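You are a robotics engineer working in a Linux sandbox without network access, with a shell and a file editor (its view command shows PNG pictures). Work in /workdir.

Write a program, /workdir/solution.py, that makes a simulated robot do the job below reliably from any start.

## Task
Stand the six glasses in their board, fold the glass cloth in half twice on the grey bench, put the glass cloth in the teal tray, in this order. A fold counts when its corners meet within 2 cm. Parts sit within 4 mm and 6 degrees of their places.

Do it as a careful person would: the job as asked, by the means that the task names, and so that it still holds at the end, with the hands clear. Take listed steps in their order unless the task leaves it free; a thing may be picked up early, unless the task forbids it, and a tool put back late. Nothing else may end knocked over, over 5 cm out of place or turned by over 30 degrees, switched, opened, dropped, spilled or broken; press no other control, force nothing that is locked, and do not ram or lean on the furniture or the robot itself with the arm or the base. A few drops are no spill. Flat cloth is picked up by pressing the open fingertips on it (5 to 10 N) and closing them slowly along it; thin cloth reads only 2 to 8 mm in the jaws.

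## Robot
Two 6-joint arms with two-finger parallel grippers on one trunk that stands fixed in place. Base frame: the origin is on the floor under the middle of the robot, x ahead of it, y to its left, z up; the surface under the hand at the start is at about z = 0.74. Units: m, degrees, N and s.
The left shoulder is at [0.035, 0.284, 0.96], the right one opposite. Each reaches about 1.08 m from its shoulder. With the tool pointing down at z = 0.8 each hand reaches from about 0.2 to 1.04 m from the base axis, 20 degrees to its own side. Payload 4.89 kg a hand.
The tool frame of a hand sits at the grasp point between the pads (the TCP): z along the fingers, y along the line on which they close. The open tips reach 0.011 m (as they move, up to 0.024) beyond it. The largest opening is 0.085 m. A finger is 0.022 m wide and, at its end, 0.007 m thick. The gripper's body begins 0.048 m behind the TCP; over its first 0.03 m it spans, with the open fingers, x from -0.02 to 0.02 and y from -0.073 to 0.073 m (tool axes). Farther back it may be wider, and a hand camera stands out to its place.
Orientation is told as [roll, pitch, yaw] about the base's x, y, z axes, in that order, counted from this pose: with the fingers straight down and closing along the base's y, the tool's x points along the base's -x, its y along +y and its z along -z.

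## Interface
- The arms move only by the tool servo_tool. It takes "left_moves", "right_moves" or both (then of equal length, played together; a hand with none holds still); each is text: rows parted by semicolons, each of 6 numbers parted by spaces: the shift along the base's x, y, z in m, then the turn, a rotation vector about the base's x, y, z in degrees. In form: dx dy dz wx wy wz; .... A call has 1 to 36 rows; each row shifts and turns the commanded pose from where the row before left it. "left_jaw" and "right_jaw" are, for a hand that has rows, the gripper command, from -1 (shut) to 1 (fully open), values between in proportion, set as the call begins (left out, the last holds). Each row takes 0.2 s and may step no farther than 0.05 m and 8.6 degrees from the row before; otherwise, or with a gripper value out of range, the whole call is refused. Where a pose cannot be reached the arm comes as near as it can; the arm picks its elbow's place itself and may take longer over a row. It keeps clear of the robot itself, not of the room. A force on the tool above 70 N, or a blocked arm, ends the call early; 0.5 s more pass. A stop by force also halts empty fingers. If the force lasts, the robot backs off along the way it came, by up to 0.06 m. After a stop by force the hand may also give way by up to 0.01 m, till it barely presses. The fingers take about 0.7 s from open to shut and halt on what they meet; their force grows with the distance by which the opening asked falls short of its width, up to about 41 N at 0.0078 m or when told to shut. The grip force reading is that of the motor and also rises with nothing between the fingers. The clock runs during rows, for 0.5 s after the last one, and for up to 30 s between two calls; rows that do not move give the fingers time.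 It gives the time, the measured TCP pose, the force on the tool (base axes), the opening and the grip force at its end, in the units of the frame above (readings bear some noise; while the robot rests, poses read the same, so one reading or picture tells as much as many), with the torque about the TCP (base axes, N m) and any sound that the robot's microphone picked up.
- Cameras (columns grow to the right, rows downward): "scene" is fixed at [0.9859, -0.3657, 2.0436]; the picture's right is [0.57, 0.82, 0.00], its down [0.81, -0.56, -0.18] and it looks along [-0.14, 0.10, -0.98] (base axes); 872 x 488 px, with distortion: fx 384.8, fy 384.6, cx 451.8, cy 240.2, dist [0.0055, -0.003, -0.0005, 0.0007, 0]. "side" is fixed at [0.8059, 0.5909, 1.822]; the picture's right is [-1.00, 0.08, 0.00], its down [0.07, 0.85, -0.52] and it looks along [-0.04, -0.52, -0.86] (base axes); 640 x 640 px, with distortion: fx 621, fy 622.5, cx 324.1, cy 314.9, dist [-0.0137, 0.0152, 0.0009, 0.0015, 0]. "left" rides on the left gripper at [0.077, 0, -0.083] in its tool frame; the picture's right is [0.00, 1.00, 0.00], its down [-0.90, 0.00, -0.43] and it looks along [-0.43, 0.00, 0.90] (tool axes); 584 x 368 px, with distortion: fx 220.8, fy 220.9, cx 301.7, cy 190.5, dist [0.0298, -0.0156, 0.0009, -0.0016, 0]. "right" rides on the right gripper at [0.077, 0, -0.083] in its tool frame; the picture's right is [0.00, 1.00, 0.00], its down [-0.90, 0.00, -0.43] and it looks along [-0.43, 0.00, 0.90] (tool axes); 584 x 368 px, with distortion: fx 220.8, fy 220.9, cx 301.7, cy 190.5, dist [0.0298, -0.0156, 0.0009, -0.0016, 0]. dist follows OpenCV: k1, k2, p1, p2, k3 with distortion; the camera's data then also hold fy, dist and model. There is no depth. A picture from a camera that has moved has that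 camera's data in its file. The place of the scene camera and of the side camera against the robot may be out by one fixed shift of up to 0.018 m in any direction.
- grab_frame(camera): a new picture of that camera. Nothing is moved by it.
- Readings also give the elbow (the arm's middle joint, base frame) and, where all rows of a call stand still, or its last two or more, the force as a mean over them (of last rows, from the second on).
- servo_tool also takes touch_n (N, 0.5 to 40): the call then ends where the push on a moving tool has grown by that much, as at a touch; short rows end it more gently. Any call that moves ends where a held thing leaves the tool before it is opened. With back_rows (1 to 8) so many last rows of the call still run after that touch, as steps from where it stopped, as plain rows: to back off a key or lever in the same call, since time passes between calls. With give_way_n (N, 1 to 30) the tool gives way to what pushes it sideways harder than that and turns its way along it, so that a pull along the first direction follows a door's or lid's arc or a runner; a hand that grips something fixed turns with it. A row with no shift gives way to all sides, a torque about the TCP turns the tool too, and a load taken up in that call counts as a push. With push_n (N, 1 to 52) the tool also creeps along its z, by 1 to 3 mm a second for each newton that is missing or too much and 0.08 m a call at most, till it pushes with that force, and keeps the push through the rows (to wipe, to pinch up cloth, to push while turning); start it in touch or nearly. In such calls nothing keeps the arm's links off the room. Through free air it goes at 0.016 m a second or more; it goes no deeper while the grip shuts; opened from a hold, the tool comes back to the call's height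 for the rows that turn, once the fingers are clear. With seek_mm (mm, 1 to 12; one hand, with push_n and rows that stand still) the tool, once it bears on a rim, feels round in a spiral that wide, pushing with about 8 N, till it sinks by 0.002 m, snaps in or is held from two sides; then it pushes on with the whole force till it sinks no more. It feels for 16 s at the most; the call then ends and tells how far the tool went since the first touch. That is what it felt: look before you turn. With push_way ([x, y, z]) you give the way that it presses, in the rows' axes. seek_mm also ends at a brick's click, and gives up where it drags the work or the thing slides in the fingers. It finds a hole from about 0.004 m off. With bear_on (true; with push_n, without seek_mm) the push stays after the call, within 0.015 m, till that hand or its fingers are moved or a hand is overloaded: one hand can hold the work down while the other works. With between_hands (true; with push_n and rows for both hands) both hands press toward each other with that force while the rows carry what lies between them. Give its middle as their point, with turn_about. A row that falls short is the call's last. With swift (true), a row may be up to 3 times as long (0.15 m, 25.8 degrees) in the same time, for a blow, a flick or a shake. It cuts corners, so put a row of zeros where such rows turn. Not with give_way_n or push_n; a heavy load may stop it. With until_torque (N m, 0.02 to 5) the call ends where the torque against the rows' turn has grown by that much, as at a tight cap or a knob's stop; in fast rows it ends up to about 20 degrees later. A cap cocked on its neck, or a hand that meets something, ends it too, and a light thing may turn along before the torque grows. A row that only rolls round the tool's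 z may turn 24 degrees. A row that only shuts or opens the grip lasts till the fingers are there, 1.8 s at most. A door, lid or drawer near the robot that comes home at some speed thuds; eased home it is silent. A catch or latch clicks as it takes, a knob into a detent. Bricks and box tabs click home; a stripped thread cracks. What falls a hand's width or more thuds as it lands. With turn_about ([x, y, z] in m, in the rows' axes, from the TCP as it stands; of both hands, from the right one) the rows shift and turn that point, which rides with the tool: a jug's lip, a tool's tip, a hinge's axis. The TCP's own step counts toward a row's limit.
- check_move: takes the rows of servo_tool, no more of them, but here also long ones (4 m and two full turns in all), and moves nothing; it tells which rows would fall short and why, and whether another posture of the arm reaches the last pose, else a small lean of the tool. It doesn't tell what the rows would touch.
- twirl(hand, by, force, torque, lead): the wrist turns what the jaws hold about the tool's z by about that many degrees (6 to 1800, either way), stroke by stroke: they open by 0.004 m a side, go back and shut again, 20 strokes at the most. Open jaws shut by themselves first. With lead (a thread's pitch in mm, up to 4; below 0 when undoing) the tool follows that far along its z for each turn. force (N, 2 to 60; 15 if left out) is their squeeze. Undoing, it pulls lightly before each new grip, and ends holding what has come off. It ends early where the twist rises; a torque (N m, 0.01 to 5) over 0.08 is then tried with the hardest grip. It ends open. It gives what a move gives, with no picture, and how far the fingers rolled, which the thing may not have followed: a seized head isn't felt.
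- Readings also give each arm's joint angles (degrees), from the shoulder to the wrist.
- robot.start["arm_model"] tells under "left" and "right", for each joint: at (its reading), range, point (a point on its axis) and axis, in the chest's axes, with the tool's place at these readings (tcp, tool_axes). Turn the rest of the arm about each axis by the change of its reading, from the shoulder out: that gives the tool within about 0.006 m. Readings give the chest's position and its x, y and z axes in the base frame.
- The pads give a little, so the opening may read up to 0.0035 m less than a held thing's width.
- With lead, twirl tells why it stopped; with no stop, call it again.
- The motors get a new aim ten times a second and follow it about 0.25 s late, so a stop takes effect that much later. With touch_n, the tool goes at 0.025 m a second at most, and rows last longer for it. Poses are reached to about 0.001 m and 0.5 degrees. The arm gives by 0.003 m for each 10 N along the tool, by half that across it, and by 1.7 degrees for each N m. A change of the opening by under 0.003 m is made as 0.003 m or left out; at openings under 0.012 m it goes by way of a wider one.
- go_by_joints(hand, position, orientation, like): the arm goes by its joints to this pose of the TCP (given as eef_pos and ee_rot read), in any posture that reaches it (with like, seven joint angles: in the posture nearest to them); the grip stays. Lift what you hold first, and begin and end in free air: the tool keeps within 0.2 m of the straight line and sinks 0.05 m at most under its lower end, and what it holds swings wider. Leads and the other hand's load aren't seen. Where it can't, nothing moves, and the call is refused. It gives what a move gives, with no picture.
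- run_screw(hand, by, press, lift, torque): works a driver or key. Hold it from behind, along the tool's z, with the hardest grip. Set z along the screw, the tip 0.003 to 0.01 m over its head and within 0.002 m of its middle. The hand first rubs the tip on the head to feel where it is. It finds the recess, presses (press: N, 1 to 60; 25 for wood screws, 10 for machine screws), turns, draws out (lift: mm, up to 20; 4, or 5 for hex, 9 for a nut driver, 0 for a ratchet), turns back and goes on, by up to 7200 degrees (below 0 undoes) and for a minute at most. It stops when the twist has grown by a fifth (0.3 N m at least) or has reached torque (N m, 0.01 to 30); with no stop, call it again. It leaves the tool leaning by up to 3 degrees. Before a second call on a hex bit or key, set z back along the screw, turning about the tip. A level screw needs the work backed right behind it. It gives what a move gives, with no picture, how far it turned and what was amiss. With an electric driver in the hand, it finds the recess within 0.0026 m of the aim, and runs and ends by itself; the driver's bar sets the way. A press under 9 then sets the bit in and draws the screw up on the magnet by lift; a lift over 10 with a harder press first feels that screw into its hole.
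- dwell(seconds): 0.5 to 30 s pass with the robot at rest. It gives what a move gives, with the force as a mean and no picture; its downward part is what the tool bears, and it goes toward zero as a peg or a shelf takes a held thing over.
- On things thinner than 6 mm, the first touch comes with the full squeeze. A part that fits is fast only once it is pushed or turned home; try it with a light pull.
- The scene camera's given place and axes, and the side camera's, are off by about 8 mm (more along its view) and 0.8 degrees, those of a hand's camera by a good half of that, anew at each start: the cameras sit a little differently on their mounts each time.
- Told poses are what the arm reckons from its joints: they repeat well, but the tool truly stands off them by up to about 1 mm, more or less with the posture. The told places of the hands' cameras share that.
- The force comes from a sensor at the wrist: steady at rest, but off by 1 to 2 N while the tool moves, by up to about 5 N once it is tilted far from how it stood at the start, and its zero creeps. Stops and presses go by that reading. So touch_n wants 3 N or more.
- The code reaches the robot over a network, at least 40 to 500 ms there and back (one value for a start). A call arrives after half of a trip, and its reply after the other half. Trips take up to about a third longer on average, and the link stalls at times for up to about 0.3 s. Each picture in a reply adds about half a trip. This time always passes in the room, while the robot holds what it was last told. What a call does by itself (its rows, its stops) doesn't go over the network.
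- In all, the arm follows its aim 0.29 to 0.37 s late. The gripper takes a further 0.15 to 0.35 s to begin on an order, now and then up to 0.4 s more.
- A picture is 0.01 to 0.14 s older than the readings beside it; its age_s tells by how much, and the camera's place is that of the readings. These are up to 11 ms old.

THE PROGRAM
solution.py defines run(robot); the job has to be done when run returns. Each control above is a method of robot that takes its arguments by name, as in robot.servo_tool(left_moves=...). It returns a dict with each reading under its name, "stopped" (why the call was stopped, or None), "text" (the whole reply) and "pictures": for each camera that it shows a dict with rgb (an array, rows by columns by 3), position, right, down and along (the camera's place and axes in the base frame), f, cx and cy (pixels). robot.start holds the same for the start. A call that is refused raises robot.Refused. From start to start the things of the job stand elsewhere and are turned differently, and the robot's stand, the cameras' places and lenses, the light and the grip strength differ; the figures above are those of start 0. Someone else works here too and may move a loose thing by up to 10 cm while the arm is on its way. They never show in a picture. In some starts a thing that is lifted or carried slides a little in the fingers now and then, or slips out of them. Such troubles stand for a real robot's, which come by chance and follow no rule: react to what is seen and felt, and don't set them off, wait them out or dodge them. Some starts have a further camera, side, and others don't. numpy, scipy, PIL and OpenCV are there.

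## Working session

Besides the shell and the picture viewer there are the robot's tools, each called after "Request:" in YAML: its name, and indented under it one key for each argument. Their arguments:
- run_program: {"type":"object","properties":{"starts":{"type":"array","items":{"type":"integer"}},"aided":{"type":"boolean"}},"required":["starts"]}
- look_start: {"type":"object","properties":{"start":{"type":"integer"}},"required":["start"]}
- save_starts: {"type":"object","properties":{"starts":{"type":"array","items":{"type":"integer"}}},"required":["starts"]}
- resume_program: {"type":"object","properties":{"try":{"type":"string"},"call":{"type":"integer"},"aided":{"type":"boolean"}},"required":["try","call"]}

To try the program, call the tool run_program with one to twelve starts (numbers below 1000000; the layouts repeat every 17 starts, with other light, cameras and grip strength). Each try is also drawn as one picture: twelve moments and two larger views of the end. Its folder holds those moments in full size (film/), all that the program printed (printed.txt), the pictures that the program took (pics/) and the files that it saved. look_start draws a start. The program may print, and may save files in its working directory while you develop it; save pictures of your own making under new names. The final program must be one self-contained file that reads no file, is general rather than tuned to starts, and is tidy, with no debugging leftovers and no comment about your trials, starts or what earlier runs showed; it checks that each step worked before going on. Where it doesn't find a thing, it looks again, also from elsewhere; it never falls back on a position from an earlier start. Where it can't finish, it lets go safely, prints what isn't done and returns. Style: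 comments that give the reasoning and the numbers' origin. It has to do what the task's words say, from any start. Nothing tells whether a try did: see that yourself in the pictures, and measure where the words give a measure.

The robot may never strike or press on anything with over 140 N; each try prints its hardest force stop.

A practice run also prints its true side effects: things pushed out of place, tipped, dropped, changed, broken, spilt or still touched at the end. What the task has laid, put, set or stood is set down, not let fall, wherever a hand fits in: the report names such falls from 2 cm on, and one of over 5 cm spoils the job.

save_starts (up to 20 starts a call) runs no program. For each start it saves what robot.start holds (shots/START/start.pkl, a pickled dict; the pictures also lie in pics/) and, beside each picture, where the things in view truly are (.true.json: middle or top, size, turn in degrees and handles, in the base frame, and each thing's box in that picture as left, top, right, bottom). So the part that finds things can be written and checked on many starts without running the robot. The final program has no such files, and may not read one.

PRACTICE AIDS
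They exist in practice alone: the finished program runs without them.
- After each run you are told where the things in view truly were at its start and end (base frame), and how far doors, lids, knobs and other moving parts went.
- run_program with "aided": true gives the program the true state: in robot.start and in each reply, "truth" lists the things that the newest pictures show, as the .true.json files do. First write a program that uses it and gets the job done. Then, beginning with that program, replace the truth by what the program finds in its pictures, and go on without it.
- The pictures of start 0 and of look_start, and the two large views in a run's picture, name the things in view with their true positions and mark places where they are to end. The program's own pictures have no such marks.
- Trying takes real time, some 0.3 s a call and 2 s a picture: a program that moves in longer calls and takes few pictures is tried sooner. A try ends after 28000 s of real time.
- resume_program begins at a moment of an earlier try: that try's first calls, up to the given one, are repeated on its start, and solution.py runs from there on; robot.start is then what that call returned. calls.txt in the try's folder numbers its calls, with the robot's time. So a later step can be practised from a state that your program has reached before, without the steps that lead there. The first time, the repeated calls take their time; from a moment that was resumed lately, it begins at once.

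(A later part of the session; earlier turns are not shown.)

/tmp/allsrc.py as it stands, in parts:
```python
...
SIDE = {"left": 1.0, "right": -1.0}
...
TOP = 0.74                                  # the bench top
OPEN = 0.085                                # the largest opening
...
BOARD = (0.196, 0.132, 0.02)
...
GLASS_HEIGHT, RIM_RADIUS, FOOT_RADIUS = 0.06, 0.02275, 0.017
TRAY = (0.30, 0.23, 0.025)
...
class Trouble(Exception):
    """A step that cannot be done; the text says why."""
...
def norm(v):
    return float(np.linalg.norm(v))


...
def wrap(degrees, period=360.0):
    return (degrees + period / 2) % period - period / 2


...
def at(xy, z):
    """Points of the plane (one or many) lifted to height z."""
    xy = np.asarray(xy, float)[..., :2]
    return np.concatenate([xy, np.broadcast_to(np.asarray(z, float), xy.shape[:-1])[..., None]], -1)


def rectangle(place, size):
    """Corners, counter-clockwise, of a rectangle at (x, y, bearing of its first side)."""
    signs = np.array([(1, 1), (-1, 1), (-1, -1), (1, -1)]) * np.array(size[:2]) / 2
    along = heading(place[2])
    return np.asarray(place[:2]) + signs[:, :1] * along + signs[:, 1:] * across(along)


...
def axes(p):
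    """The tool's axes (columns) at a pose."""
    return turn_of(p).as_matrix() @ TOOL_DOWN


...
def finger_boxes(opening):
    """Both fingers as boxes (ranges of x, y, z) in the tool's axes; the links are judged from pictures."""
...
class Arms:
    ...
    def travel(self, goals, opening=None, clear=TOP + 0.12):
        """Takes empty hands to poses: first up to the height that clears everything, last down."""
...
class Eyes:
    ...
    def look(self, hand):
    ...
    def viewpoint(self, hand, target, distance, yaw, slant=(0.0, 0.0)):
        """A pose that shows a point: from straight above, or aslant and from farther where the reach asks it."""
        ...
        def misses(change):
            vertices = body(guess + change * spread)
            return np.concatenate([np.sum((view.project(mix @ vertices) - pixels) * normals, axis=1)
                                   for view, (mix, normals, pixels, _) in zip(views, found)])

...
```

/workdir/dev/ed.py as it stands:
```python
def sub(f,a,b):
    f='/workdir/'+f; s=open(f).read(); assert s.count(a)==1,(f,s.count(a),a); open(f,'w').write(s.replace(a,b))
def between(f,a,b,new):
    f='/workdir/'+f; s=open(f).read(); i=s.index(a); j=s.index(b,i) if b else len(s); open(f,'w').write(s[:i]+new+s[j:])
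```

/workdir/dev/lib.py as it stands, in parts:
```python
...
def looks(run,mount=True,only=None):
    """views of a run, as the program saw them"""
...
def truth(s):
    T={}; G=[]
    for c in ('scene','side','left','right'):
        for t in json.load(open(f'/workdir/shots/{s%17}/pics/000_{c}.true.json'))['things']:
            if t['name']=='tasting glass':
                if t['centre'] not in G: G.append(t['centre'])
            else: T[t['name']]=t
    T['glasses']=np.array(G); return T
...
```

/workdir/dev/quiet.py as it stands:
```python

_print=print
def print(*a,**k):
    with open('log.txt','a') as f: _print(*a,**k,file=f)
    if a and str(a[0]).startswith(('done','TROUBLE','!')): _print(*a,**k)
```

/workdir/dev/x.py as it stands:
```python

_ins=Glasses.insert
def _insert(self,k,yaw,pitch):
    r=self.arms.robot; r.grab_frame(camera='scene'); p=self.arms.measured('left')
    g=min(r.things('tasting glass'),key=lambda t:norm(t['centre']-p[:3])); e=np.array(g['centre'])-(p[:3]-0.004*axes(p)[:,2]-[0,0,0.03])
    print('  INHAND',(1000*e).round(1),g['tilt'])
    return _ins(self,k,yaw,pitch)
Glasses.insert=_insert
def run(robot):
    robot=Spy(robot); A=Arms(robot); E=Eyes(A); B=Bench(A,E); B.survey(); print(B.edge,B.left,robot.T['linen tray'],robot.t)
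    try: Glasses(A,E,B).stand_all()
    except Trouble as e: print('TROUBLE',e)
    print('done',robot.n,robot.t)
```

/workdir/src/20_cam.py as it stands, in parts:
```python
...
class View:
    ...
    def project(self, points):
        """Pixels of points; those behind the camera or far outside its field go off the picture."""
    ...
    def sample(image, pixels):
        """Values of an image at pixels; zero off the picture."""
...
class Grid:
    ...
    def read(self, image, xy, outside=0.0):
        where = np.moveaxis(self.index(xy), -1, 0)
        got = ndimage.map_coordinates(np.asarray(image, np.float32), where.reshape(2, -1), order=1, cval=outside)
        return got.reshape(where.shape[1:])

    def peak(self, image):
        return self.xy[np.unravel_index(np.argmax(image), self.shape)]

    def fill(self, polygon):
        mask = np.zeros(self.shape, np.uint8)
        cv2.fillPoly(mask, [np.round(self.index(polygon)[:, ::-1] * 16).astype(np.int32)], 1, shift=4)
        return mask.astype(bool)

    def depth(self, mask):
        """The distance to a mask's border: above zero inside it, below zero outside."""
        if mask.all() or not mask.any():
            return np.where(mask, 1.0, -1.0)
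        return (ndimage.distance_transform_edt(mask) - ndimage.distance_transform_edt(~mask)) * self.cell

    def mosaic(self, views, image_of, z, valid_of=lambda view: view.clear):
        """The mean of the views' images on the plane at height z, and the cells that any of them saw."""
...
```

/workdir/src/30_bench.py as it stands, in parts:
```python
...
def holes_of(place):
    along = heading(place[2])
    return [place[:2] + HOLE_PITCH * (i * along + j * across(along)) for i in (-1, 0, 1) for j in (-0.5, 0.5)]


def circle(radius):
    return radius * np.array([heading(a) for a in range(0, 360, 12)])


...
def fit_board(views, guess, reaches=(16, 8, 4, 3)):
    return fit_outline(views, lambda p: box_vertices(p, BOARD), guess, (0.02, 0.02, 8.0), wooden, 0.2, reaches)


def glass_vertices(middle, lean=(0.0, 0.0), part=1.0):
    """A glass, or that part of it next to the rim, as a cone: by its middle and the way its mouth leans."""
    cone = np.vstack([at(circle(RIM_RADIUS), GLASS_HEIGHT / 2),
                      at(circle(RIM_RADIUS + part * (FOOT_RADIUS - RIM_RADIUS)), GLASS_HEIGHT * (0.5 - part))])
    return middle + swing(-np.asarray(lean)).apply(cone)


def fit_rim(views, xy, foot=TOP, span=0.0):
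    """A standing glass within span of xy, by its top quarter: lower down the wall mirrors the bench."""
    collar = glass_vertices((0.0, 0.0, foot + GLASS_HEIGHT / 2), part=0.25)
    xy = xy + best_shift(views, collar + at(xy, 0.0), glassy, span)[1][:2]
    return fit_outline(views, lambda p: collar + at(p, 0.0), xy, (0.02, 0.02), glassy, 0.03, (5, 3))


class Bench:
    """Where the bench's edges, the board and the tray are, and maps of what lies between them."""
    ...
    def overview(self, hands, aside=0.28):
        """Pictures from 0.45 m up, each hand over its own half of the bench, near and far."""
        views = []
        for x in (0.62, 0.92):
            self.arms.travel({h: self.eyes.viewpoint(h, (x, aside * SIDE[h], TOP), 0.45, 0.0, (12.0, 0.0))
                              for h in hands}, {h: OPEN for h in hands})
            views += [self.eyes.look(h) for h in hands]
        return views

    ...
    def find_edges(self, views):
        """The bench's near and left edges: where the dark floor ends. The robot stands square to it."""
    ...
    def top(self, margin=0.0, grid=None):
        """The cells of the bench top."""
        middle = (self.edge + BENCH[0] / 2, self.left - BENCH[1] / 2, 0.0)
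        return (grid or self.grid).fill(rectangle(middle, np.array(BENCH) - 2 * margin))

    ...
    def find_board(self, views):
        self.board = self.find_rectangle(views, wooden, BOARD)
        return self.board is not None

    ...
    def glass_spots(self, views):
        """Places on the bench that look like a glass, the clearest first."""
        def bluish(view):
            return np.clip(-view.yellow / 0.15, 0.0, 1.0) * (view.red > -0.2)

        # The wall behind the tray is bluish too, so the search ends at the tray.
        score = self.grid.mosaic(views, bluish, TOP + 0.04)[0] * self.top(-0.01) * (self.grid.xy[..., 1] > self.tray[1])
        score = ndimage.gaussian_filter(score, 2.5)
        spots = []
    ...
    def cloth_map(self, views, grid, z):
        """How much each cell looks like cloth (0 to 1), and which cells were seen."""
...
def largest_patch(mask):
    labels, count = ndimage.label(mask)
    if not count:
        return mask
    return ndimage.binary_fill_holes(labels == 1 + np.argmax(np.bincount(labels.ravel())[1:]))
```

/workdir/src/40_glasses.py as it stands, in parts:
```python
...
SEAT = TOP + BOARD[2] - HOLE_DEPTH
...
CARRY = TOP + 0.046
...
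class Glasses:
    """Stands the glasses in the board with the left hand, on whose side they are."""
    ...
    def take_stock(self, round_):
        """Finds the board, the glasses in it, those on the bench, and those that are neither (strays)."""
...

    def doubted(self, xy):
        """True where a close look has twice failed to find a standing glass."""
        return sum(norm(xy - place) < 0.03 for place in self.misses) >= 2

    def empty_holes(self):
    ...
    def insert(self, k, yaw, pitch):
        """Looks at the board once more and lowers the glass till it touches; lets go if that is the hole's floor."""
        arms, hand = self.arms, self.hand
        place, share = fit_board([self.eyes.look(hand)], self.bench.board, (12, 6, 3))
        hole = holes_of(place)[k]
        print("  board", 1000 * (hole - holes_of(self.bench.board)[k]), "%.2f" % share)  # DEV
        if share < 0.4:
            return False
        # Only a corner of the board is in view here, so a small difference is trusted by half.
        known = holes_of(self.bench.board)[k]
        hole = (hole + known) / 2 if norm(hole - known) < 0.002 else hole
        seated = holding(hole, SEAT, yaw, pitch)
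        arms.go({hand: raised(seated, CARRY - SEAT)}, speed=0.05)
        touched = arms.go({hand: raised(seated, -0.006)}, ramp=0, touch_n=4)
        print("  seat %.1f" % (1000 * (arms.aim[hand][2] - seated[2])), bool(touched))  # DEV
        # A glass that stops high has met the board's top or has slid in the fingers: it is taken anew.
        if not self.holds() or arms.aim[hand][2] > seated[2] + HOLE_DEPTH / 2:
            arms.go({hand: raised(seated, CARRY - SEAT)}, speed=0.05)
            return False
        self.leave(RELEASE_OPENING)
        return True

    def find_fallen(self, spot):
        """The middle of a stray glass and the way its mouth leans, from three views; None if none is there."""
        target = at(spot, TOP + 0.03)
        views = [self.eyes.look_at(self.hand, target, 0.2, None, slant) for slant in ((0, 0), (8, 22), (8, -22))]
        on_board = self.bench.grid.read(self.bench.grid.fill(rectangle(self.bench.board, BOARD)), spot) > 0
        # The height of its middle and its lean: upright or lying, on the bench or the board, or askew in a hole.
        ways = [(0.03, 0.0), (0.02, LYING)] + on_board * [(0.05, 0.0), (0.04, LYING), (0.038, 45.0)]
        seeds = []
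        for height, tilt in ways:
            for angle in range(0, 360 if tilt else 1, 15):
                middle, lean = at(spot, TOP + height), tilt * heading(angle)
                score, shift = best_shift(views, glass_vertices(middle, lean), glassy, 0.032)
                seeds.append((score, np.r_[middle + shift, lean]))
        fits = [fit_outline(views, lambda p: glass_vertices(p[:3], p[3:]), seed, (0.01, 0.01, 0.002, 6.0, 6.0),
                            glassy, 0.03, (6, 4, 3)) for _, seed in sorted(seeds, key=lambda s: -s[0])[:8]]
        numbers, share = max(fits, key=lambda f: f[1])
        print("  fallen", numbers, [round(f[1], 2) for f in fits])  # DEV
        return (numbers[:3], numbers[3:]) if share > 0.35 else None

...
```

View /workdir/pics/m.png

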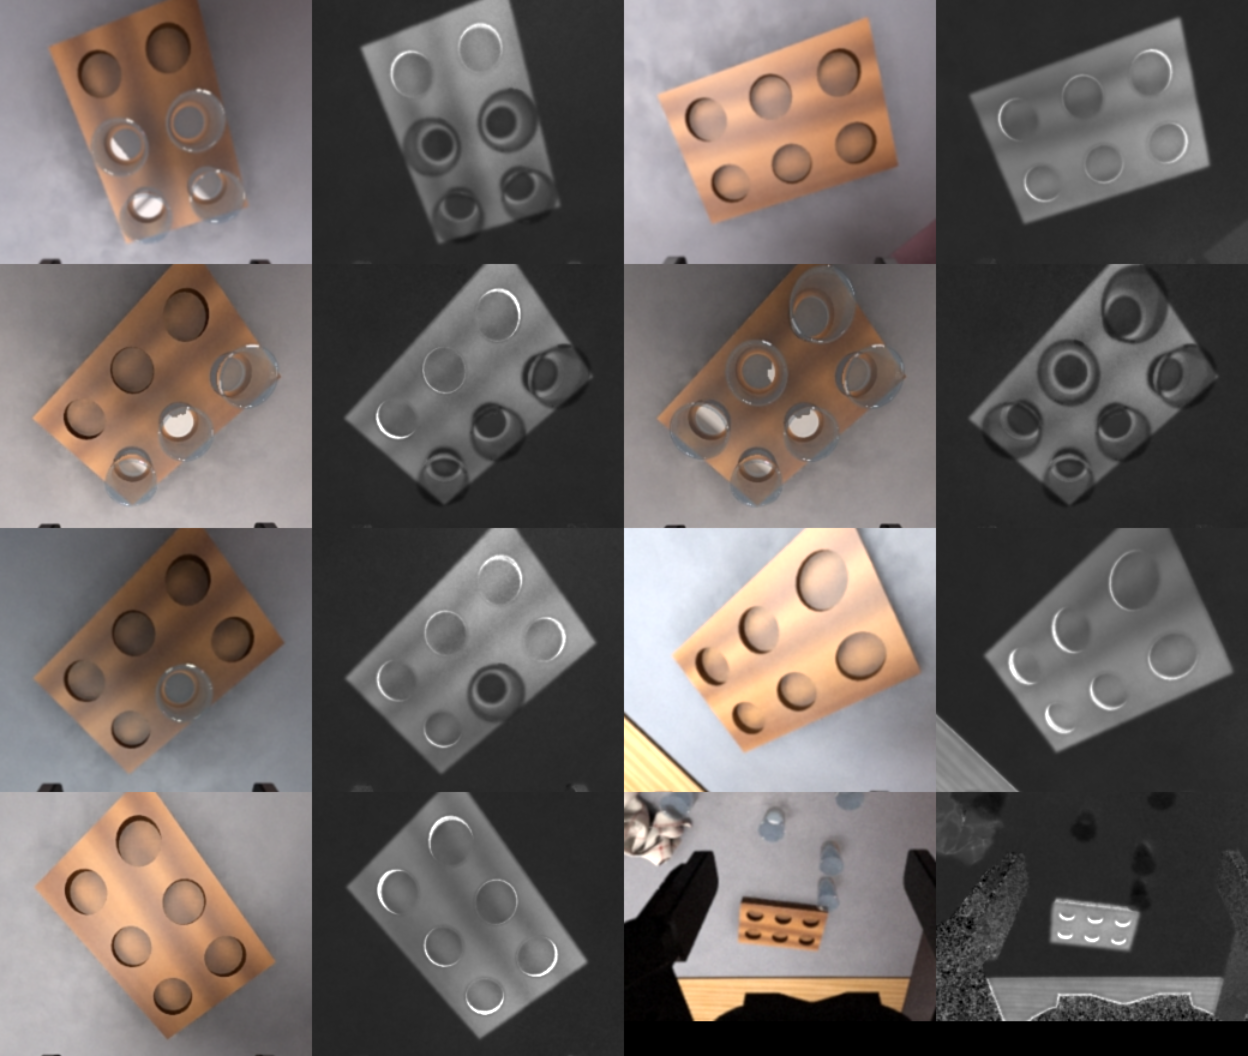

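```bash
cd /workdir; cat > /tmp/e.py <<'E'
exec(open('/workdir/dev/ed.py').read())
between('src/20_cam.py','''        own = np.zeros(self.light.shape, np.uint8)''','''    def project(self''','''        self.unhidden = np.ones(self.light.shape, bool)
        self.unhidden[int(0.89 * len(self.light)):] = False         # the palm fills the lowest tenth
        self.clear = self.unhidden & (cv2.GaussianBlur(self.light, (0, 0), 1.0) > 0.2)
        for box in finger_boxes(self.opening):
            self.hide(self.tool[:3] + np.array(list(itertools.product(*box))) @ axes(self.tool).T)

    def hide(self, vertices, margin=4):
        """Takes the pixels of a convex body, and a margin round it, out of those that count."""
        body = np.zeros(self.light.shape, np.uint8)
        cv2.fillConvexPoly(body, cv2.convexHull(self.project(vertices).astype(np.int32)), 1)
        self.unhidden &= cv2.dilate(body, np.ones((2 * margin + 1,) * 2, np.uint8)) == 0
        self.clear &= self.unhidden

''')
between('src/30_bench.py','''    def glass_spots''','''    def cloth_map''','''    def glass_spots(self, views):
        """Places on the bench that are bluer than what is round them, as a glass is; the clearest first."""
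        tint = self.grid.mosaic(views, lambda v: np.clip(-v.yellow, -0.01, 0.1), TOP + 0.04)[0]
        # The tray and the wall behind it are bluish too, so the search ends there.
        tint *= (self.top(-0.01) & (self.grid.xy[..., 1] > self.tray[1])
                 & ~self.grid.fill(rectangle(self.tray, np.array(TRAY) + 0.05)))
        score = ndimage.gaussian_filter(tint, 2.5) - ndimage.gaussian_filter(tint, 8.0)
        spots = []
        # From straight above a glass scores only about 0.02; bare bench stays under 0.007.
        while score.max() > 0.009 and len(spots) < 12:
            spots.append(self.grid.peak(score))
            score[np.linalg.norm(self.grid.xy - spots[-1], axis=2) < 0.045] = 0.0
        return spots

''')
between('src/40_glasses.py','''    def take_stock''','''    def doubted''','''    def take_stock(self, round_):
        """Finds the board, the glasses in it, those on the bench, and those that are neither (strays)."""
        bench, grid = self.bench, self.bench.grid
        for aside in np.roll((0.28, 0.18, 0.38), -round_):
            views = bench.overview([self.hand], aside)
            if bench.find_board(views):
                break
        else:
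            raise Trouble("the board was not found")
        covered = self.read_board(self.eyes.look_at(self.hand, at(bench.board, SEAT + 0.03), 0.25))
        self.heap = largest_patch(bench.cloth_map(views, grid, TOP + 0.015)[0] > 0.5)
        on_board = grid.depth(grid.fill(rectangle(bench.board, BOARD)))
        self.loose, self.strays = [], []
        for view in views:
            self.hide_seated(view)
        found = [(*fit_rim(views, spot, span=0.024), spot) for spot in bench.glass_spots(views)]
        for xy, share, spot in sorted(found, key=lambda f: -f[1]):
            print("  spot", xy, "%.2f" % share, end="")  # DEV
            known = [holes_of(bench.board)[k] for k in self.filled] + self.loose + self.strays
            if len(known) < 6 and all(norm(xy - other) > 0.04 for other in known):
                standing = share > 0.55 and grid.read(on_board, xy) < -FOOT_RADIUS and not self.doubted(xy)
                (self.loose if standing else self.strays).append(xy if standing else spot)
        if len(self.filled) + len(self.loose) < 6 and covered is not None:
            self.strays.append(covered)
        print("\\n  stock", self.filled, len(self.loose), self.strays)  # DEV

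    def read_board(self, view):
        """Tells from above which holes are filled; gives a place where something else covers the wood, or None."""
        bench, grid = self.bench, self.bench.grid
        bench.board = fit_board([view], bench.board)[0]
        on_board = grid.depth(grid.fill(rectangle(bench.board, BOARD))) > 0.006
        wood = np.percentile(grid.mosaic([view], wooden, TOP + BOARD[2])[0][on_board], 75)
        self.filled = set()
        for k, hole in enumerate(holes_of(bench.board)):
            # A glass's thick foot takes all the tint out of the wood under it; a sheen takes half at the most.
            foot = np.percentile(view.sample(view.yellow, view.project(at(hole + circle(0.006), SEAT + 0.012))), 30)
            xy, share = fit_rim([view], hole, SEAT)
            print("  hole %d %.2f %.2f %.1f" % (k, foot / wood, share, 1000 * norm(xy - hole)), end="")  # DEV
            if foot < 0.35 * wood and share > 0.3 and norm(xy - hole) < 0.006:
                self.filled.add(k)
        self.hide_seated(view)
        place, share = fit_board([view], bench.board, (4, 3))
        if share > 0.6:
            bench.board = place
        tint, seen = grid.mosaic([view], wooden, TOP + BOARD[2])
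        covered = ndimage.gaussian_filter(1.0 * (tint < 0.5 * wood) * on_board * seen, 2.0)
        print("  covered %.2f share %.2f" % (covered.max(), share))  # DEV
        return grid.peak(covered) if covered.max() > 0.4 else None

    def hide_seated(self, view):
        for k in self.filled:
            view.hide(glass_vertices(at(holes_of(self.bench.board)[k], SEAT + GLASS_HEIGHT / 2)), 2)

''')
E
python3 /tmp/e.py; cat > /tmp/a.py <<'E'
exec(open('/workdir/dev/lib.py').read())
class FA: 
    linkage={'left':None}
for r in ('039_start12','039_start10','039_start4','039_start15','039_start1','039_start8'):
    J=[json.loads(l) for l in open(f'runs/{r}/looks.jsonl')]
    trip=[[J[i-2]['n'],J[i-1]['n'],J[i]['n']] for i in range(12,len(J)) if all(J[i-k]['opening']>0.08 for k in range(3)) and J[i-2]['tool'][2]>1.0 and abs(J[i-2]['tool'][5])<1 and abs(J[i-1]['tool'][5])<1 and J[i-1]['tool'][0]>J[i-2]['tool'][0]+0.1]
    V0=looks(r,only=[2,3,5,6]); T=truth(int(r.split('start')[1]))
    for t in trip[:4]:
        V=looks(r,only=t); B=Bench(None,None); B.find_edges(V0); B.tray=np.r_[T['linen tray']['top'][:2],T['linen tray']['yaw']+90]
        B.overview=lambda h,a:V[:2]
        class FE:
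            def look_at(s,*a,**k): return V[2]
        G=Glasses(FA(),FE(),B); print(r,t); G.take_stock(0)
        b=[x for x in V[2].j['truth'] if x['name']=='tasting board'][0]
        print('   TRUE board err',(1000*(B.board[:2]-b['centre'][:2])).round(1),'%.1f'%wrap(B.board[2]-b['yaw'],180),[(x['centre'],x['tilt']) for x in V[0].j['truth'] if x['name']=='tasting glass' and x['centre'][2]<0.774])
E
python3 /tmp/a.py
```

```text
039_start12 [26, 28, 30]
rectangle 0.76
  hole 0 0.80 0.21 3.9  hole 1 1.04 0.19 1.8  hole 2 0.55 0.19 2.2  hole 3 0.93 0.19 4.1  hole 4 0.45 0.26 7.5  hole 5 0.75 0.23 4.6  covered 0.65 share 0.93
  spot [0.6493 0.1646] 1.00  spot [0.6054 0.2835] 1.00  spot [0.5207 0.3049] 1.00  spot [ 0.5895 -0.0335] 0.71  spot [ 0.6984 -0.0016] 0.67  spot [0.5581 0.2069] 0.67  spot [ 0.5892 -0.0334] 0.67  spot [ 0.7978 -0.3212] 0.44  spot [ 0.7979 -0.3212] 0.44  spot [ 0.658 -0.25 ] 0.00  spot [ 1.038 -0.486] 0.00
  stock set() 6 []
   TRUE board err [-1.2 -0.6] 0.4 [([0.522, 0.305, 0.77], 0), ([0.651, 0.163, 0.77], 0), ([0.59, -0.035, 0.77], 0), ([0.559, 0.206, 0.77], 0), ([0.699, -0.005, 0.77], 0), ([0.606, 0.283, 0.77], 0)]
039_start12 [88, 90, 92]
rectangle 0.53
  hole 0 0.85 0.21 5.0  hole 1 1.11 0.19 2.3  hole 2 0.07 0.92 2.4  hole 3 0.12 0.82 0.9  hole 4 0.13 0.60 3.2  hole 5 0.13 0.47 1.8  covered 0.27 share 0.98
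  spot [0.5205 0.3051] 0.96  spot [ 0.589  -0.0336] 0.76  spot [ 0.589  -0.0332] 0.74  spot [ 0.7973 -0.3207] 0.44  spot [ 0.7972 -0.3206] 0.44  spot [ 0.666 -0.246] 0.00  spot [ 1.038 -0.486] 0.00
  stock {2, 3, 4, 5} 2 []
   TRUE board err [-1.  -0.6] 0.4 [([0.522, 0.305, 0.77], 0), ([0.59, -0.035, 0.77], 0)]
039_start12 [109, 111, 113]
rectangle 0.55
  hole 0 0.86 0.19 4.8  hole 1 1.17 0.19 1.5  hole 2 0.08 0.90 2.2  hole 3 0.13 0.83 1.7  hole 4 0.13 0.53 2.8  hole 5 0.12 0.49 1.2  covered 0.26 share 0.98
  spot [0.5204 0.3051] 0.96  spot [ 0.5927 -0.0348] 0.62  spot [ 0.7977 -0.3211] 0.44  spot [ 0.742 -0.334] 0.00  spot [ 1.038 -0.506] 0.00  spot [ 0.666 -0.246] 0.00
  stock {2, 3, 4, 5} 2 []
   TRUE board err [-0.6 -0.7] 0.3 [([0.522, 0.305, 0.77], 0), ([0.593, -0.037, 0.77], 0)]
039_start12 [119, 121, 123]
rectangle 0.55
  hole 0 0.85 0.21 4.7  hole 1 1.15 0.19 2.8  hole 2 0.08 0.90 2.2  hole 3 0.13 0.86 1.7  hole 4 0.13 0.57 2.6  hole 5 0.13 0.49 0.9  covered 0.23 share 0.97
  spot [0.5202 0.3047] 0.93  spot [ 0.5915 -0.0362] 0.65  spot [ 0.797  -0.3213] 0.44  spot [ 0.7972 -0.3213] 0.44  spot [ 1.042 -0.49 ] 0.00  spot [ 0.65 -0.25] 0.00
  stock {2, 3, 4, 5} 2 []
   TRUE board err [-0.8 -0.6] 0.4 [([0.522, 0.305, 0.77], 0), ([0.593, -0.037, 0.77], 0)]
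039_start10 [26, 28, 30]
rectangle 0.78
  hole 0 0.86 0.00 0.0  hole 1 0.59 0.23 4.7  hole 2 0.76 0.22 3.2  hole 3 0.62 0.16 6.2  hole 4 1.01 0.25 5.0  hole 5 0.81 0.22 4.7  covered 0.04 share 0.95
  spot [0.5699 0.2776] 1.00  spot [0.4806 0.2756] 1.00  spot [0.667 0.094] 0.88  spot [0.5175 0.0675] 0.85  spot [0.6916 0.2677] 0.85  spot [ 0.5774 -0.0449] 0.73  spot [ 0.5836 -0.0654] 0.40  spot [ 1.038 -0.498] 0.00
  stock set() 6 []
   TRUE board err [-0.8 -0.4] 0.3 [([0.48, 0.275, 0.77], 0), ([0.577, -0.047, 0.77], 0), ([0.57, 0.277, 0.77], 0), ([0.693, 0.267, 0.77], 0), ([0.517, 0.067, 0.77], 0), ([0.667, 0.094, 0.77], 0)]
039_start10 [75, 77, 79]
rectangle 0.58
  hole 0 0.20 0.64 1.0  hole 1 0.64 0.29 5.1  hole 2 0.11 0.77 0.4  hole 3 0.66 0.18 6.0  hole 4 0.23 0.62 0.7  hole 5 0.88 0.14 6.1  covered 0.00 share 0.99
  spot [0.4805 0.2754] 1.00  spot [0.5174 0.0675] 0.88  spot [ 0.5771 -0.046 ] 0.70  spot [ 0.5827 -0.0663] 0.29  spot [ 1.038 -0.502] 0.00
  stock {0, 2, 4} 3 []
   TRUE board err [-0.7 -0.4] 0.3 [([0.48, 0.275, 0.77], 0), ([0.577, -0.047, 0.77], 0), ([0.517, 0.067, 0.77], 0)]
039_start10 [85, 87, 89]
rectangle 0.58
  hole 0 0.20 0.64 1.1  hole 1 0.65 0.29 5.5  hole 2 0.11 0.78 0.2  hole 3 0.67 0.20 6.4  hole 4 0.24 0.65 0.6  hole 5 0.87 0.14 0.8  covered 0.00 share 1.00
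  spot [0.4805 0.2755] 1.00  spot [0.5174 0.0677] 0.88  spot [ 0.5768 -0.0458] 0.64  spot [ 0.5768 -0.0458] 0.64  spot [ 1.042 -0.498] 0.00
  stock {0, 2, 4} 3 []
   TRUE board err [-0.6 -0.1] 0.3 [([0.48, 0.275, 0.77], 0), ([0.577, -0.047, 0.77], 0), ([0.517, 0.067, 0.77], 0)]
039_start10 [95, 97, 99]
rectangle 0.57
  hole 0 0.19 0.64 1.1  hole 1 0.65 0.21 5.1  hole 2 0.11 0.75 0.2  hole 3 0.67 0.24 6.2  hole 4 0.23 0.65 0.5  hole 5 0.87 0.12 2.4  covered 0.00 share 0.99
  spot [0.4806 0.2754] 1.00  spot [0.5176 0.0675] 0.88  spot [ 0.5773 -0.0451] 0.75  spot [ 0.5775 -0.045 ] 0.73  spot [ 1.042 -0.502] 0.00
  stock {0, 2, 4} 3 []
   TRUE board err [-0.8 -0.4] 0.3 [([0.48, 0.275, 0.77], 0), ([0.577, -0.047, 0.77], 0), ([0.517, 0.067, 0.77], 0)]
039_start4 [26, 28, 30]
rectangle 0.78
  hole 0 0.65 0.23 4.5  hole 1 0.52 0.23 4.8  hole 2 0.74 0.20 2.9  hole 3 0.62 0.12 3.6  hole 4 0.95 0.21 4.5  hole 5 0.91 0.19 4.6  covered 0.22 share 0.90
  spot [0.5858 0.304 ] 0.96  spot [0.6895 0.131 ] 0.92  spot [0.6837 0.3078] 0.88  spot [0.6815 0.406 ] 0.85  spot [0.646  0.0481] 0.80  spot [0.5911 0.1974] 0.78  spot [ 0.8687 -0.2601] 0.44  spot [ 0.726 -0.294] 0.00  spot [ 0.822 -0.27 ] 0.00  spot [ 0.746 -0.294] 0.00  spot [ 0.514 -0.17 ] 0.00  spot [ 1.162 -0.106] 0.00
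  stock set() 6 []
   TRUE board err [0.6 0. ] -0.2 [([0.586, 0.304, 0.77], 0), ([0.591, 0.197, 0.77], 0), ([0.646, 0.047, 0.77], 0), ([0.681, 0.407, 0.77], 0), ([0.683, 0.308, 0.77], 0), ([0.69, 0.129, 0.77], 0)]
039_start4 [60, 62, 64]
rectangle 0.78
  hole 0 0.61 0.21 4.3  hole 1 0.48 0.29 4.4  hole 2 0.10 0.84 0.3  hole 3 0.60 0.16 4.4  hole 4 1.00 0.12 3.0  hole 5 0.93 0.19 5.2  covered 0.51 share 0.90
  spot [0.6889 0.1309] 1.00  spot [0.5857 0.3039] 0.93  spot [0.5912 0.1971] 0.81  spot [0.6808 0.4069] 0.81  spot [0.6458 0.0485] 0.76  spot [ 0.8684 -0.2595] 0.44  spot [ 0.718 -0.306] 0.00  spot [ 0.826 -0.27 ] 0.00  spot [ 0.514 -0.154] 0.00  spot [ 1.162 -0.102] 0.00  spot [ 1.158 -0.406] 0.00
  stock {2} 5 []
   TRUE board err [-0.1 -0.2] -0.4 [([0.586, 0.304, 0.77], 0), ([0.591, 0.197, 0.77], 0), ([0.646, 0.047, 0.77], 0), ([0.681, 0.407, 0.77], 0), ([0.689, 0.13, 0.77], 0)]
039_start15 [26, 28, 30]
rectangle 0.91
  hole 0 0.53 0.18 3.2  hole 1 0.87 0.18 3.5  hole 2 0.51 0.33 11.3  hole 3 0.86 0.16 14.8  hole 4 0.70 0.12 6.3  hole 5 1.07 0.14 9.8  covered 0.53 share 0.99
  spot [0.6568 0.1969] 0.88  spot [0.7036 0.2899] 0.85  spot [0.7225 0.5193] 0.77  spot [0.8134 0.3298] 0.77  spot [0.8591 0.4527] 0.74  spot [0.8097 0.5425] 0.73  spot [ 0.9554 -0.151 ] 0.39  spot [ 0.9555 -0.1506] 0.37  spot [ 1.1943 -0.2004] 0.21  spot [ 0.7762 -0.1372] 0.19  spot [ 0.8682 -0.1412] 0.12
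  stock set() 6 []
   TRUE board err [-0.9 -0.8] 0.2 [([0.814, 0.331, 0.77], 0), ([0.658, 0.196, 0.77], 0), ([0.811, 0.542, 0.77], 0), ([0.723, 0.519, 0.77], 0), ([0.86, 0.452, 0.77], 0), ([0.705, 0.29, 0.77], 0)]
039_start1 [26, 28, 30]
rectangle 0.89
  hole 0 0.96 0.00 0.0  hole 1 0.62 0.37 8.7  hole 2 0.77 0.22 6.5  hole 3 0.55 0.31 2.4  hole 4 0.92 0.20 7.5  hole 5 0.76 0.20 4.3  covered 0.07 share 0.99
  spot [0.5448 0.3682] 1.00  spot [0.5006 0.2685] 1.00  spot [0.7647 0.2479] 0.96  spot [0.6607 0.1516] 0.96  spot [0.7847 0.3436] 0.85  spot [0.587 0.038] 0.84  spot [ 0.8352 -0.3138] 0.50  spot [ 0.8352 -0.3138] 0.50  spot [ 0.726 -0.318] 0.00  spot [ 0.75  -0.314] 0.00  spot [ 0.694 -0.31 ] 0.00  spot [ 1.042 -0.406] 0.00
  stock set() 6 []
   TRUE board err [ 0.4 -0. ] -0.1 [([0.5, 0.268, 0.77], 0), ([0.587, 0.037, 0.77], 0), ([0.764, 0.248, 0.77], 0), ([0.544, 0.368, 0.77], 0), ([0.661, 0.151, 0.77], 0), ([0.784, 0.344, 0.77], 0)]
039_start1 [42, 44, 46]
rectangle 0.89
  hole 0 0.94 0.00 0.0  hole 1 0.61 0.33 7.5  hole 2 0.76 0.22 6.5  hole 3 0.55 0.24 3.6  hole 4 0.95 0.20 7.3  hole 5 0.76 0.18 0.4  covered 0.08 share 0.99
  spot [0.5007 0.2687] 1.00  spot [0.7649 0.2479] 0.96  spot [0.5448 0.3681] 0.93  spot [0.7849 0.3437] 0.92  spot [0.5871 0.0377] 0.76  spot [ 0.8355 -0.3141] 0.50  spot [ 0.8357 -0.3141] 0.50  spot [0.6909 0.0274] 0.50  spot [0.6856 0.0495] 0.44  spot [ 0.722 -0.318] 0.00  spot [ 0.714 -0.306] 0.00  spot [ 1.038 -0.422] 0.00
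  stock set() 5 [array([ 0.814, -0.314])]
   TRUE board err [ 0.2 -0.1] -0.1 [([0.5, 0.268, 0.77], 0), ([0.587, 0.037, 0.77], 0), ([0.764, 0.248, 0.77], 0), ([0.544, 0.368, 0.77], 0), ([0.696, 0.023, 0.76], 85), ([0.784, 0.344, 0.77], 0)]
039_start1 [52, 54, 56]
rectangle 0.90
  hole 0 0.96 0.00 0.0  hole 1 0.61 0.22 7.2  hole 2 0.78 0.22 6.8  hole 3 0.55 0.22 2.8  hole 4 0.94 0.22 7.2  hole 5 0.79 0.18 0.6  covered 0.08 share 0.99
  spot [0.5447 0.3684] 1.00  spot [0.5007 0.2686] 1.00  spot [0.7648 0.2479] 0.94  spot [0.7848 0.3435] 0.89  spot [0.5869 0.038 ] 0.84  spot [0.6907 0.0281] 0.50  spot [ 0.8356 -0.3136] 0.44  spot [ 0.8356 -0.3136] 0.44  spot [0.6859 0.0489] 0.44  spot [ 0.754 -0.314] 0.00  spot [ 0.754 -0.314] 0.00  spot [ 0.698 -0.31 ] 0.00
  stock set() 5 [array([ 0.698, -0.006])]
   TRUE board err [0.3 0.1] -0.1 [([0.5, 0.268, 0.77], 0), ([0.587, 0.037, 0.77], 0), ([0.764, 0.248, 0.77], 0), ([0.544, 0.368, 0.77], 0), ([0.696, 0.023, 0.76], 85), ([0.784, 0.344, 0.77], 0)]
039_start1 [62, 64, 66]
rectangle 0.89
  hole 0 0.97 0.00 0.0  hole 1 0.61 0.33 7.5  hole 2 0.78 0.22 6.7  hole 3 0.54 0.24 3.2  hole 4 0.95 0.20 7.3  hole 5 0.76 0.18 3.4  covered 0.11 share 0.99
  spot [0.5447 0.3683] 1.00  spot [0.5007 0.2684] 1.00  spot [0.7646 0.2481] 0.96  spot [0.7844 0.3441] 0.91  spot [0.5869 0.0379] 0.80  spot [0.6905 0.0276] 0.50  spot [ 0.836  -0.3143] 0.44  spot [ 0.836  -0.3143] 0.44  spot [0.6858 0.0486] 0.44  spot [ 0.726 -0.318] 0.00  spot [ 0.71 -0.31] 0.00
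  stock set() 5 [array([ 0.698, -0.006])]
   TRUE board err [0.5 0.3] -0.1 [([0.5, 0.268, 0.77], 0), ([0.587, 0.037, 0.77], 0), ([0.764, 0.248, 0.77], 0), ([0.544, 0.368, 0.77], 0), ([0.696, 0.023, 0.76], 85), ([0.784, 0.344, 0.77], 0)]
039_start8 [26, 28, 30]
rectangle 0.88
  hole 0 0.93 0.00 0.0  hole 1 0.63 0.14 7.9  hole 2 0.89 0.00 0.0  hole 3 0.66 0.31 8.2  hole 4 0.95 0.00 0.0  hole 5 0.82 0.17 6.3  covered 0.04 share 0.99
  spot [0.6656 0.1511] 0.92  spot [0.7693 0.212 ] 0.92  spot [0.7077 0.3411] 0.85  spot [0.939  0.3121] 0.84  spot [0.8458 0.3163] 0.82  spot [0.7244 0.0576] 0.81  spot [ 0.6797 -0.2027] 0.40  spot [ 0.9321 -0.2023] 0.34  spot [ 0.8106 -0.2051] 0.33  spot [ 0.9326 -0.2035] 0.33  spot [ 0.8346 -0.2032] 0.21  spot [ 0.718 -0.198] 0.00
  stock set() 6 []
   TRUE board err [-0.1  1.7] 0.0 [([0.725, 0.057, 0.77], 0), ([0.771, 0.211, 0.77], 0), ([0.94, 0.311, 0.77], 0), ([0.709, 0.341, 0.77], 0), ([0.847, 0.316, 0.77], 0), ([0.667, 0.15, 0.77], 0)]
039_start8 [39, 41, 43]
rectangle 0.88
  hole 0 0.92 0.00 0.0  hole 1 0.61 0.14 5.2  hole 2 0.87 0.09 4.6  hole 3 0.60 0.16 2.1  hole 4 0.96 0.00 0.0  hole 5 0.82 0.19 6.3  covered 0.21 share 0.97
  spot [0.6658 0.151 ] 0.92  spot [0.7081 0.341 ] 0.92  spot [0.8459 0.3163] 0.88  spot [0.7695 0.2119] 0.87  spot [0.9391 0.3118] 0.80  spot [0.7247 0.058 ] 0.74  spot [ 0.9323 -0.2034] 0.39  spot [ 0.9323 -0.2034] 0.39  spot [ 0.6793 -0.2028] 0.35  spot [ 0.8184 -0.2039] 0.23  spot [ 0.8619 -0.204 ] 0.18  spot [ 0.746 -0.198] 0.00
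  stock set() 6 []
   TRUE board err [-1.1  1.5] 0.5 [([0.725, 0.057, 0.77], 0), ([0.771, 0.211, 0.77], 0), ([0.94, 0.311, 0.77], 0), ([0.709, 0.341, 0.77], 0), ([0.847, 0.316, 0.77], 0), ([0.667, 0.15, 0.77], 0)]
```

```bash
cd /workdir; cat > /tmp/e.py <<'E'
exec(open('/workdir/dev/ed.py').read())
between('src/30_bench.py','''        tint = self.grid.mosaic(views, lambda v: np.clip(-v.yellow''','''        score = ndimage.gaussian_filter(tint, 2.5)''','''        def bluish(view):
            return np.clip(-view.yellow, -0.01, 0.1) * (ndimage.minimum_filter(view.red, 7) > -0.25)

        # The tray and the wall behind it are bluish too, so the search ends there.
        tint = self.grid.mosaic(views, bluish, TOP + 0.04)[0] * self.top(-0.01) * (self.grid.xy[..., 1] > self.tray[1])
''')
sub('src/40_glasses.py','tint < 0.5 * wood','tint < 0.4 * wood')
sub('src/40_glasses.py','glassy, 0.032)','glassy, 0.044)')
sub('src/40_glasses.py','''        place, share = fit_board([self.eyes.look(hand)], self.bench.board, (12, 6, 3))
        hole = holes_of(place)[k]
        print("  board", 1000 * (hole - holes_of(self.bench.board)[k]), "%.2f" % share)  # DEV
        if share < 0.4:
            return False
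        # Only a corner of the board is in view here, so a small difference is trusted by half.
        known = holes_of(self.bench.board)[k]
        hole = (hole + known) / 2 if norm(hole - known) < 0.002 else hole
''','''        view, known = self.eyes.look(hand), holes_of(self.bench.board)[k]
        self.hide_seated(view)
        view.hide(glass_vertices(at(known, CARRY + GLASS_HEIGHT / 2)), 2)
        place, share = fit_board([view], self.bench.board, (12, 6, 3))
        hole = holes_of(place)[k]
        print("  board", 1000 * (hole - known), "%.2f" % share)  # DEV
        if share < 0.5:
            # The board may have been moved. If two looks from above have since found it here, it is only hidden.
            self.misses.append(known)
            if not self.doubted(known, 3):
                return False
            hole = known
        elif norm(hole - known) < 0.002:
            hole = (hole + known) / 2       # only part of the board is in view, so both looks count
''')
sub('src/40_glasses.py','''    def doubted(self, xy):
        """True where a close look has twice failed to find a standing glass."""
        return sum(norm(xy - place) < 0.03 for place in self.misses) >= 2
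''','''    def doubted(self, xy, times=2):
        """True where close looks have failed so many times to find what was expected."""
        return sum(norm(xy - place) < 0.03 for place in self.misses) >= times
''')
sub('src/30_bench.py','''            self.arms.travel({h: self.eyes.viewpoint(h, (x, aside * SIDE[h], TOP), 0.45, 0.0, (12.0, 0.0))
                              for h in hands}, {h: OPEN for h in hands})
''','''            self.arms.travel({h: self.eyes.viewpoint(h, (x, aside * SIDE[h], TOP), 0.45, 0.0, (12.0, 0.0))
                              for h in hands}, {h: OPEN for h in hands})
''')
E
python3 /tmp/e.py; sed -i 's/^        G=Glasses(FA(),FE(),B); print(r,t); G.take_stock(0)/        G=Glasses(FA(),FE(),B); G.take_stock(0)/; s/^        print(.   TRUE.*$//' /tmp/a.py; python3 /tmp/a.py | grep -E "spot|stock" | sed -E 's/spot \[[^]]*\]//g'; bash dev/build.sh dev/quiet.py dev/aid.py dev/x.py
```

```text
   1.00   1.00   1.00   0.71   0.67   0.67   0.67   0.00   0.00
  stock set() 6 []
   0.96   0.76   0.74   0.00   0.00
  stock {2, 3, 4, 5} 2 []
   0.96   0.62   0.00   0.00
  stock {2, 3, 4, 5} 2 []
   0.93   0.65   0.00   0.00
  stock {2, 3, 4, 5} 2 []
   1.00   1.00   0.88   0.85   0.85   0.73   0.40   0.00
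  stock set() 6 []
   1.00   0.88   0.70   0.29   0.00
  stock {0, 2, 4} 3 []
   1.00   0.88   0.64   0.64   0.00
  stock {0, 2, 4} 3 []
   1.00   0.88   0.75   0.73   0.00
  stock {0, 2, 4} 3 []
   0.96   0.92   0.88   0.85   0.80   0.78   0.00   0.00   0.00   0.00
  stock set() 6 []
   1.00   0.93   0.81   0.81   0.76   0.00   0.00   0.00
  stock {2} 5 []
   0.88   0.85   0.77   0.77   0.74   0.73   0.21
  stock set() 6 []
   1.00   1.00   0.96   0.96   0.85   0.84   0.00
  stock set() 6 []
   1.00   0.96   0.93   0.92   0.76   0.50   0.44   0.00
  stock set() 5 [array([ 0.698, -0.006])]
   1.00   1.00   0.94   0.89   0.84   0.50   0.44
  stock set() 5 [array([ 0.698, -0.006])]
   1.00   1.00   0.96   0.91   0.80   0.50   0.44
  stock set() 5 [array([ 0.698, -0.006])]
   0.92   0.92   0.85   0.84   0.82   0.81   0.19   0.00   0.00
  stock set() 6 []
   0.92   0.92   0.88   0.87   0.80   0.74   0.19   0.00   0.00   0.00
  stock set() 6 []
```

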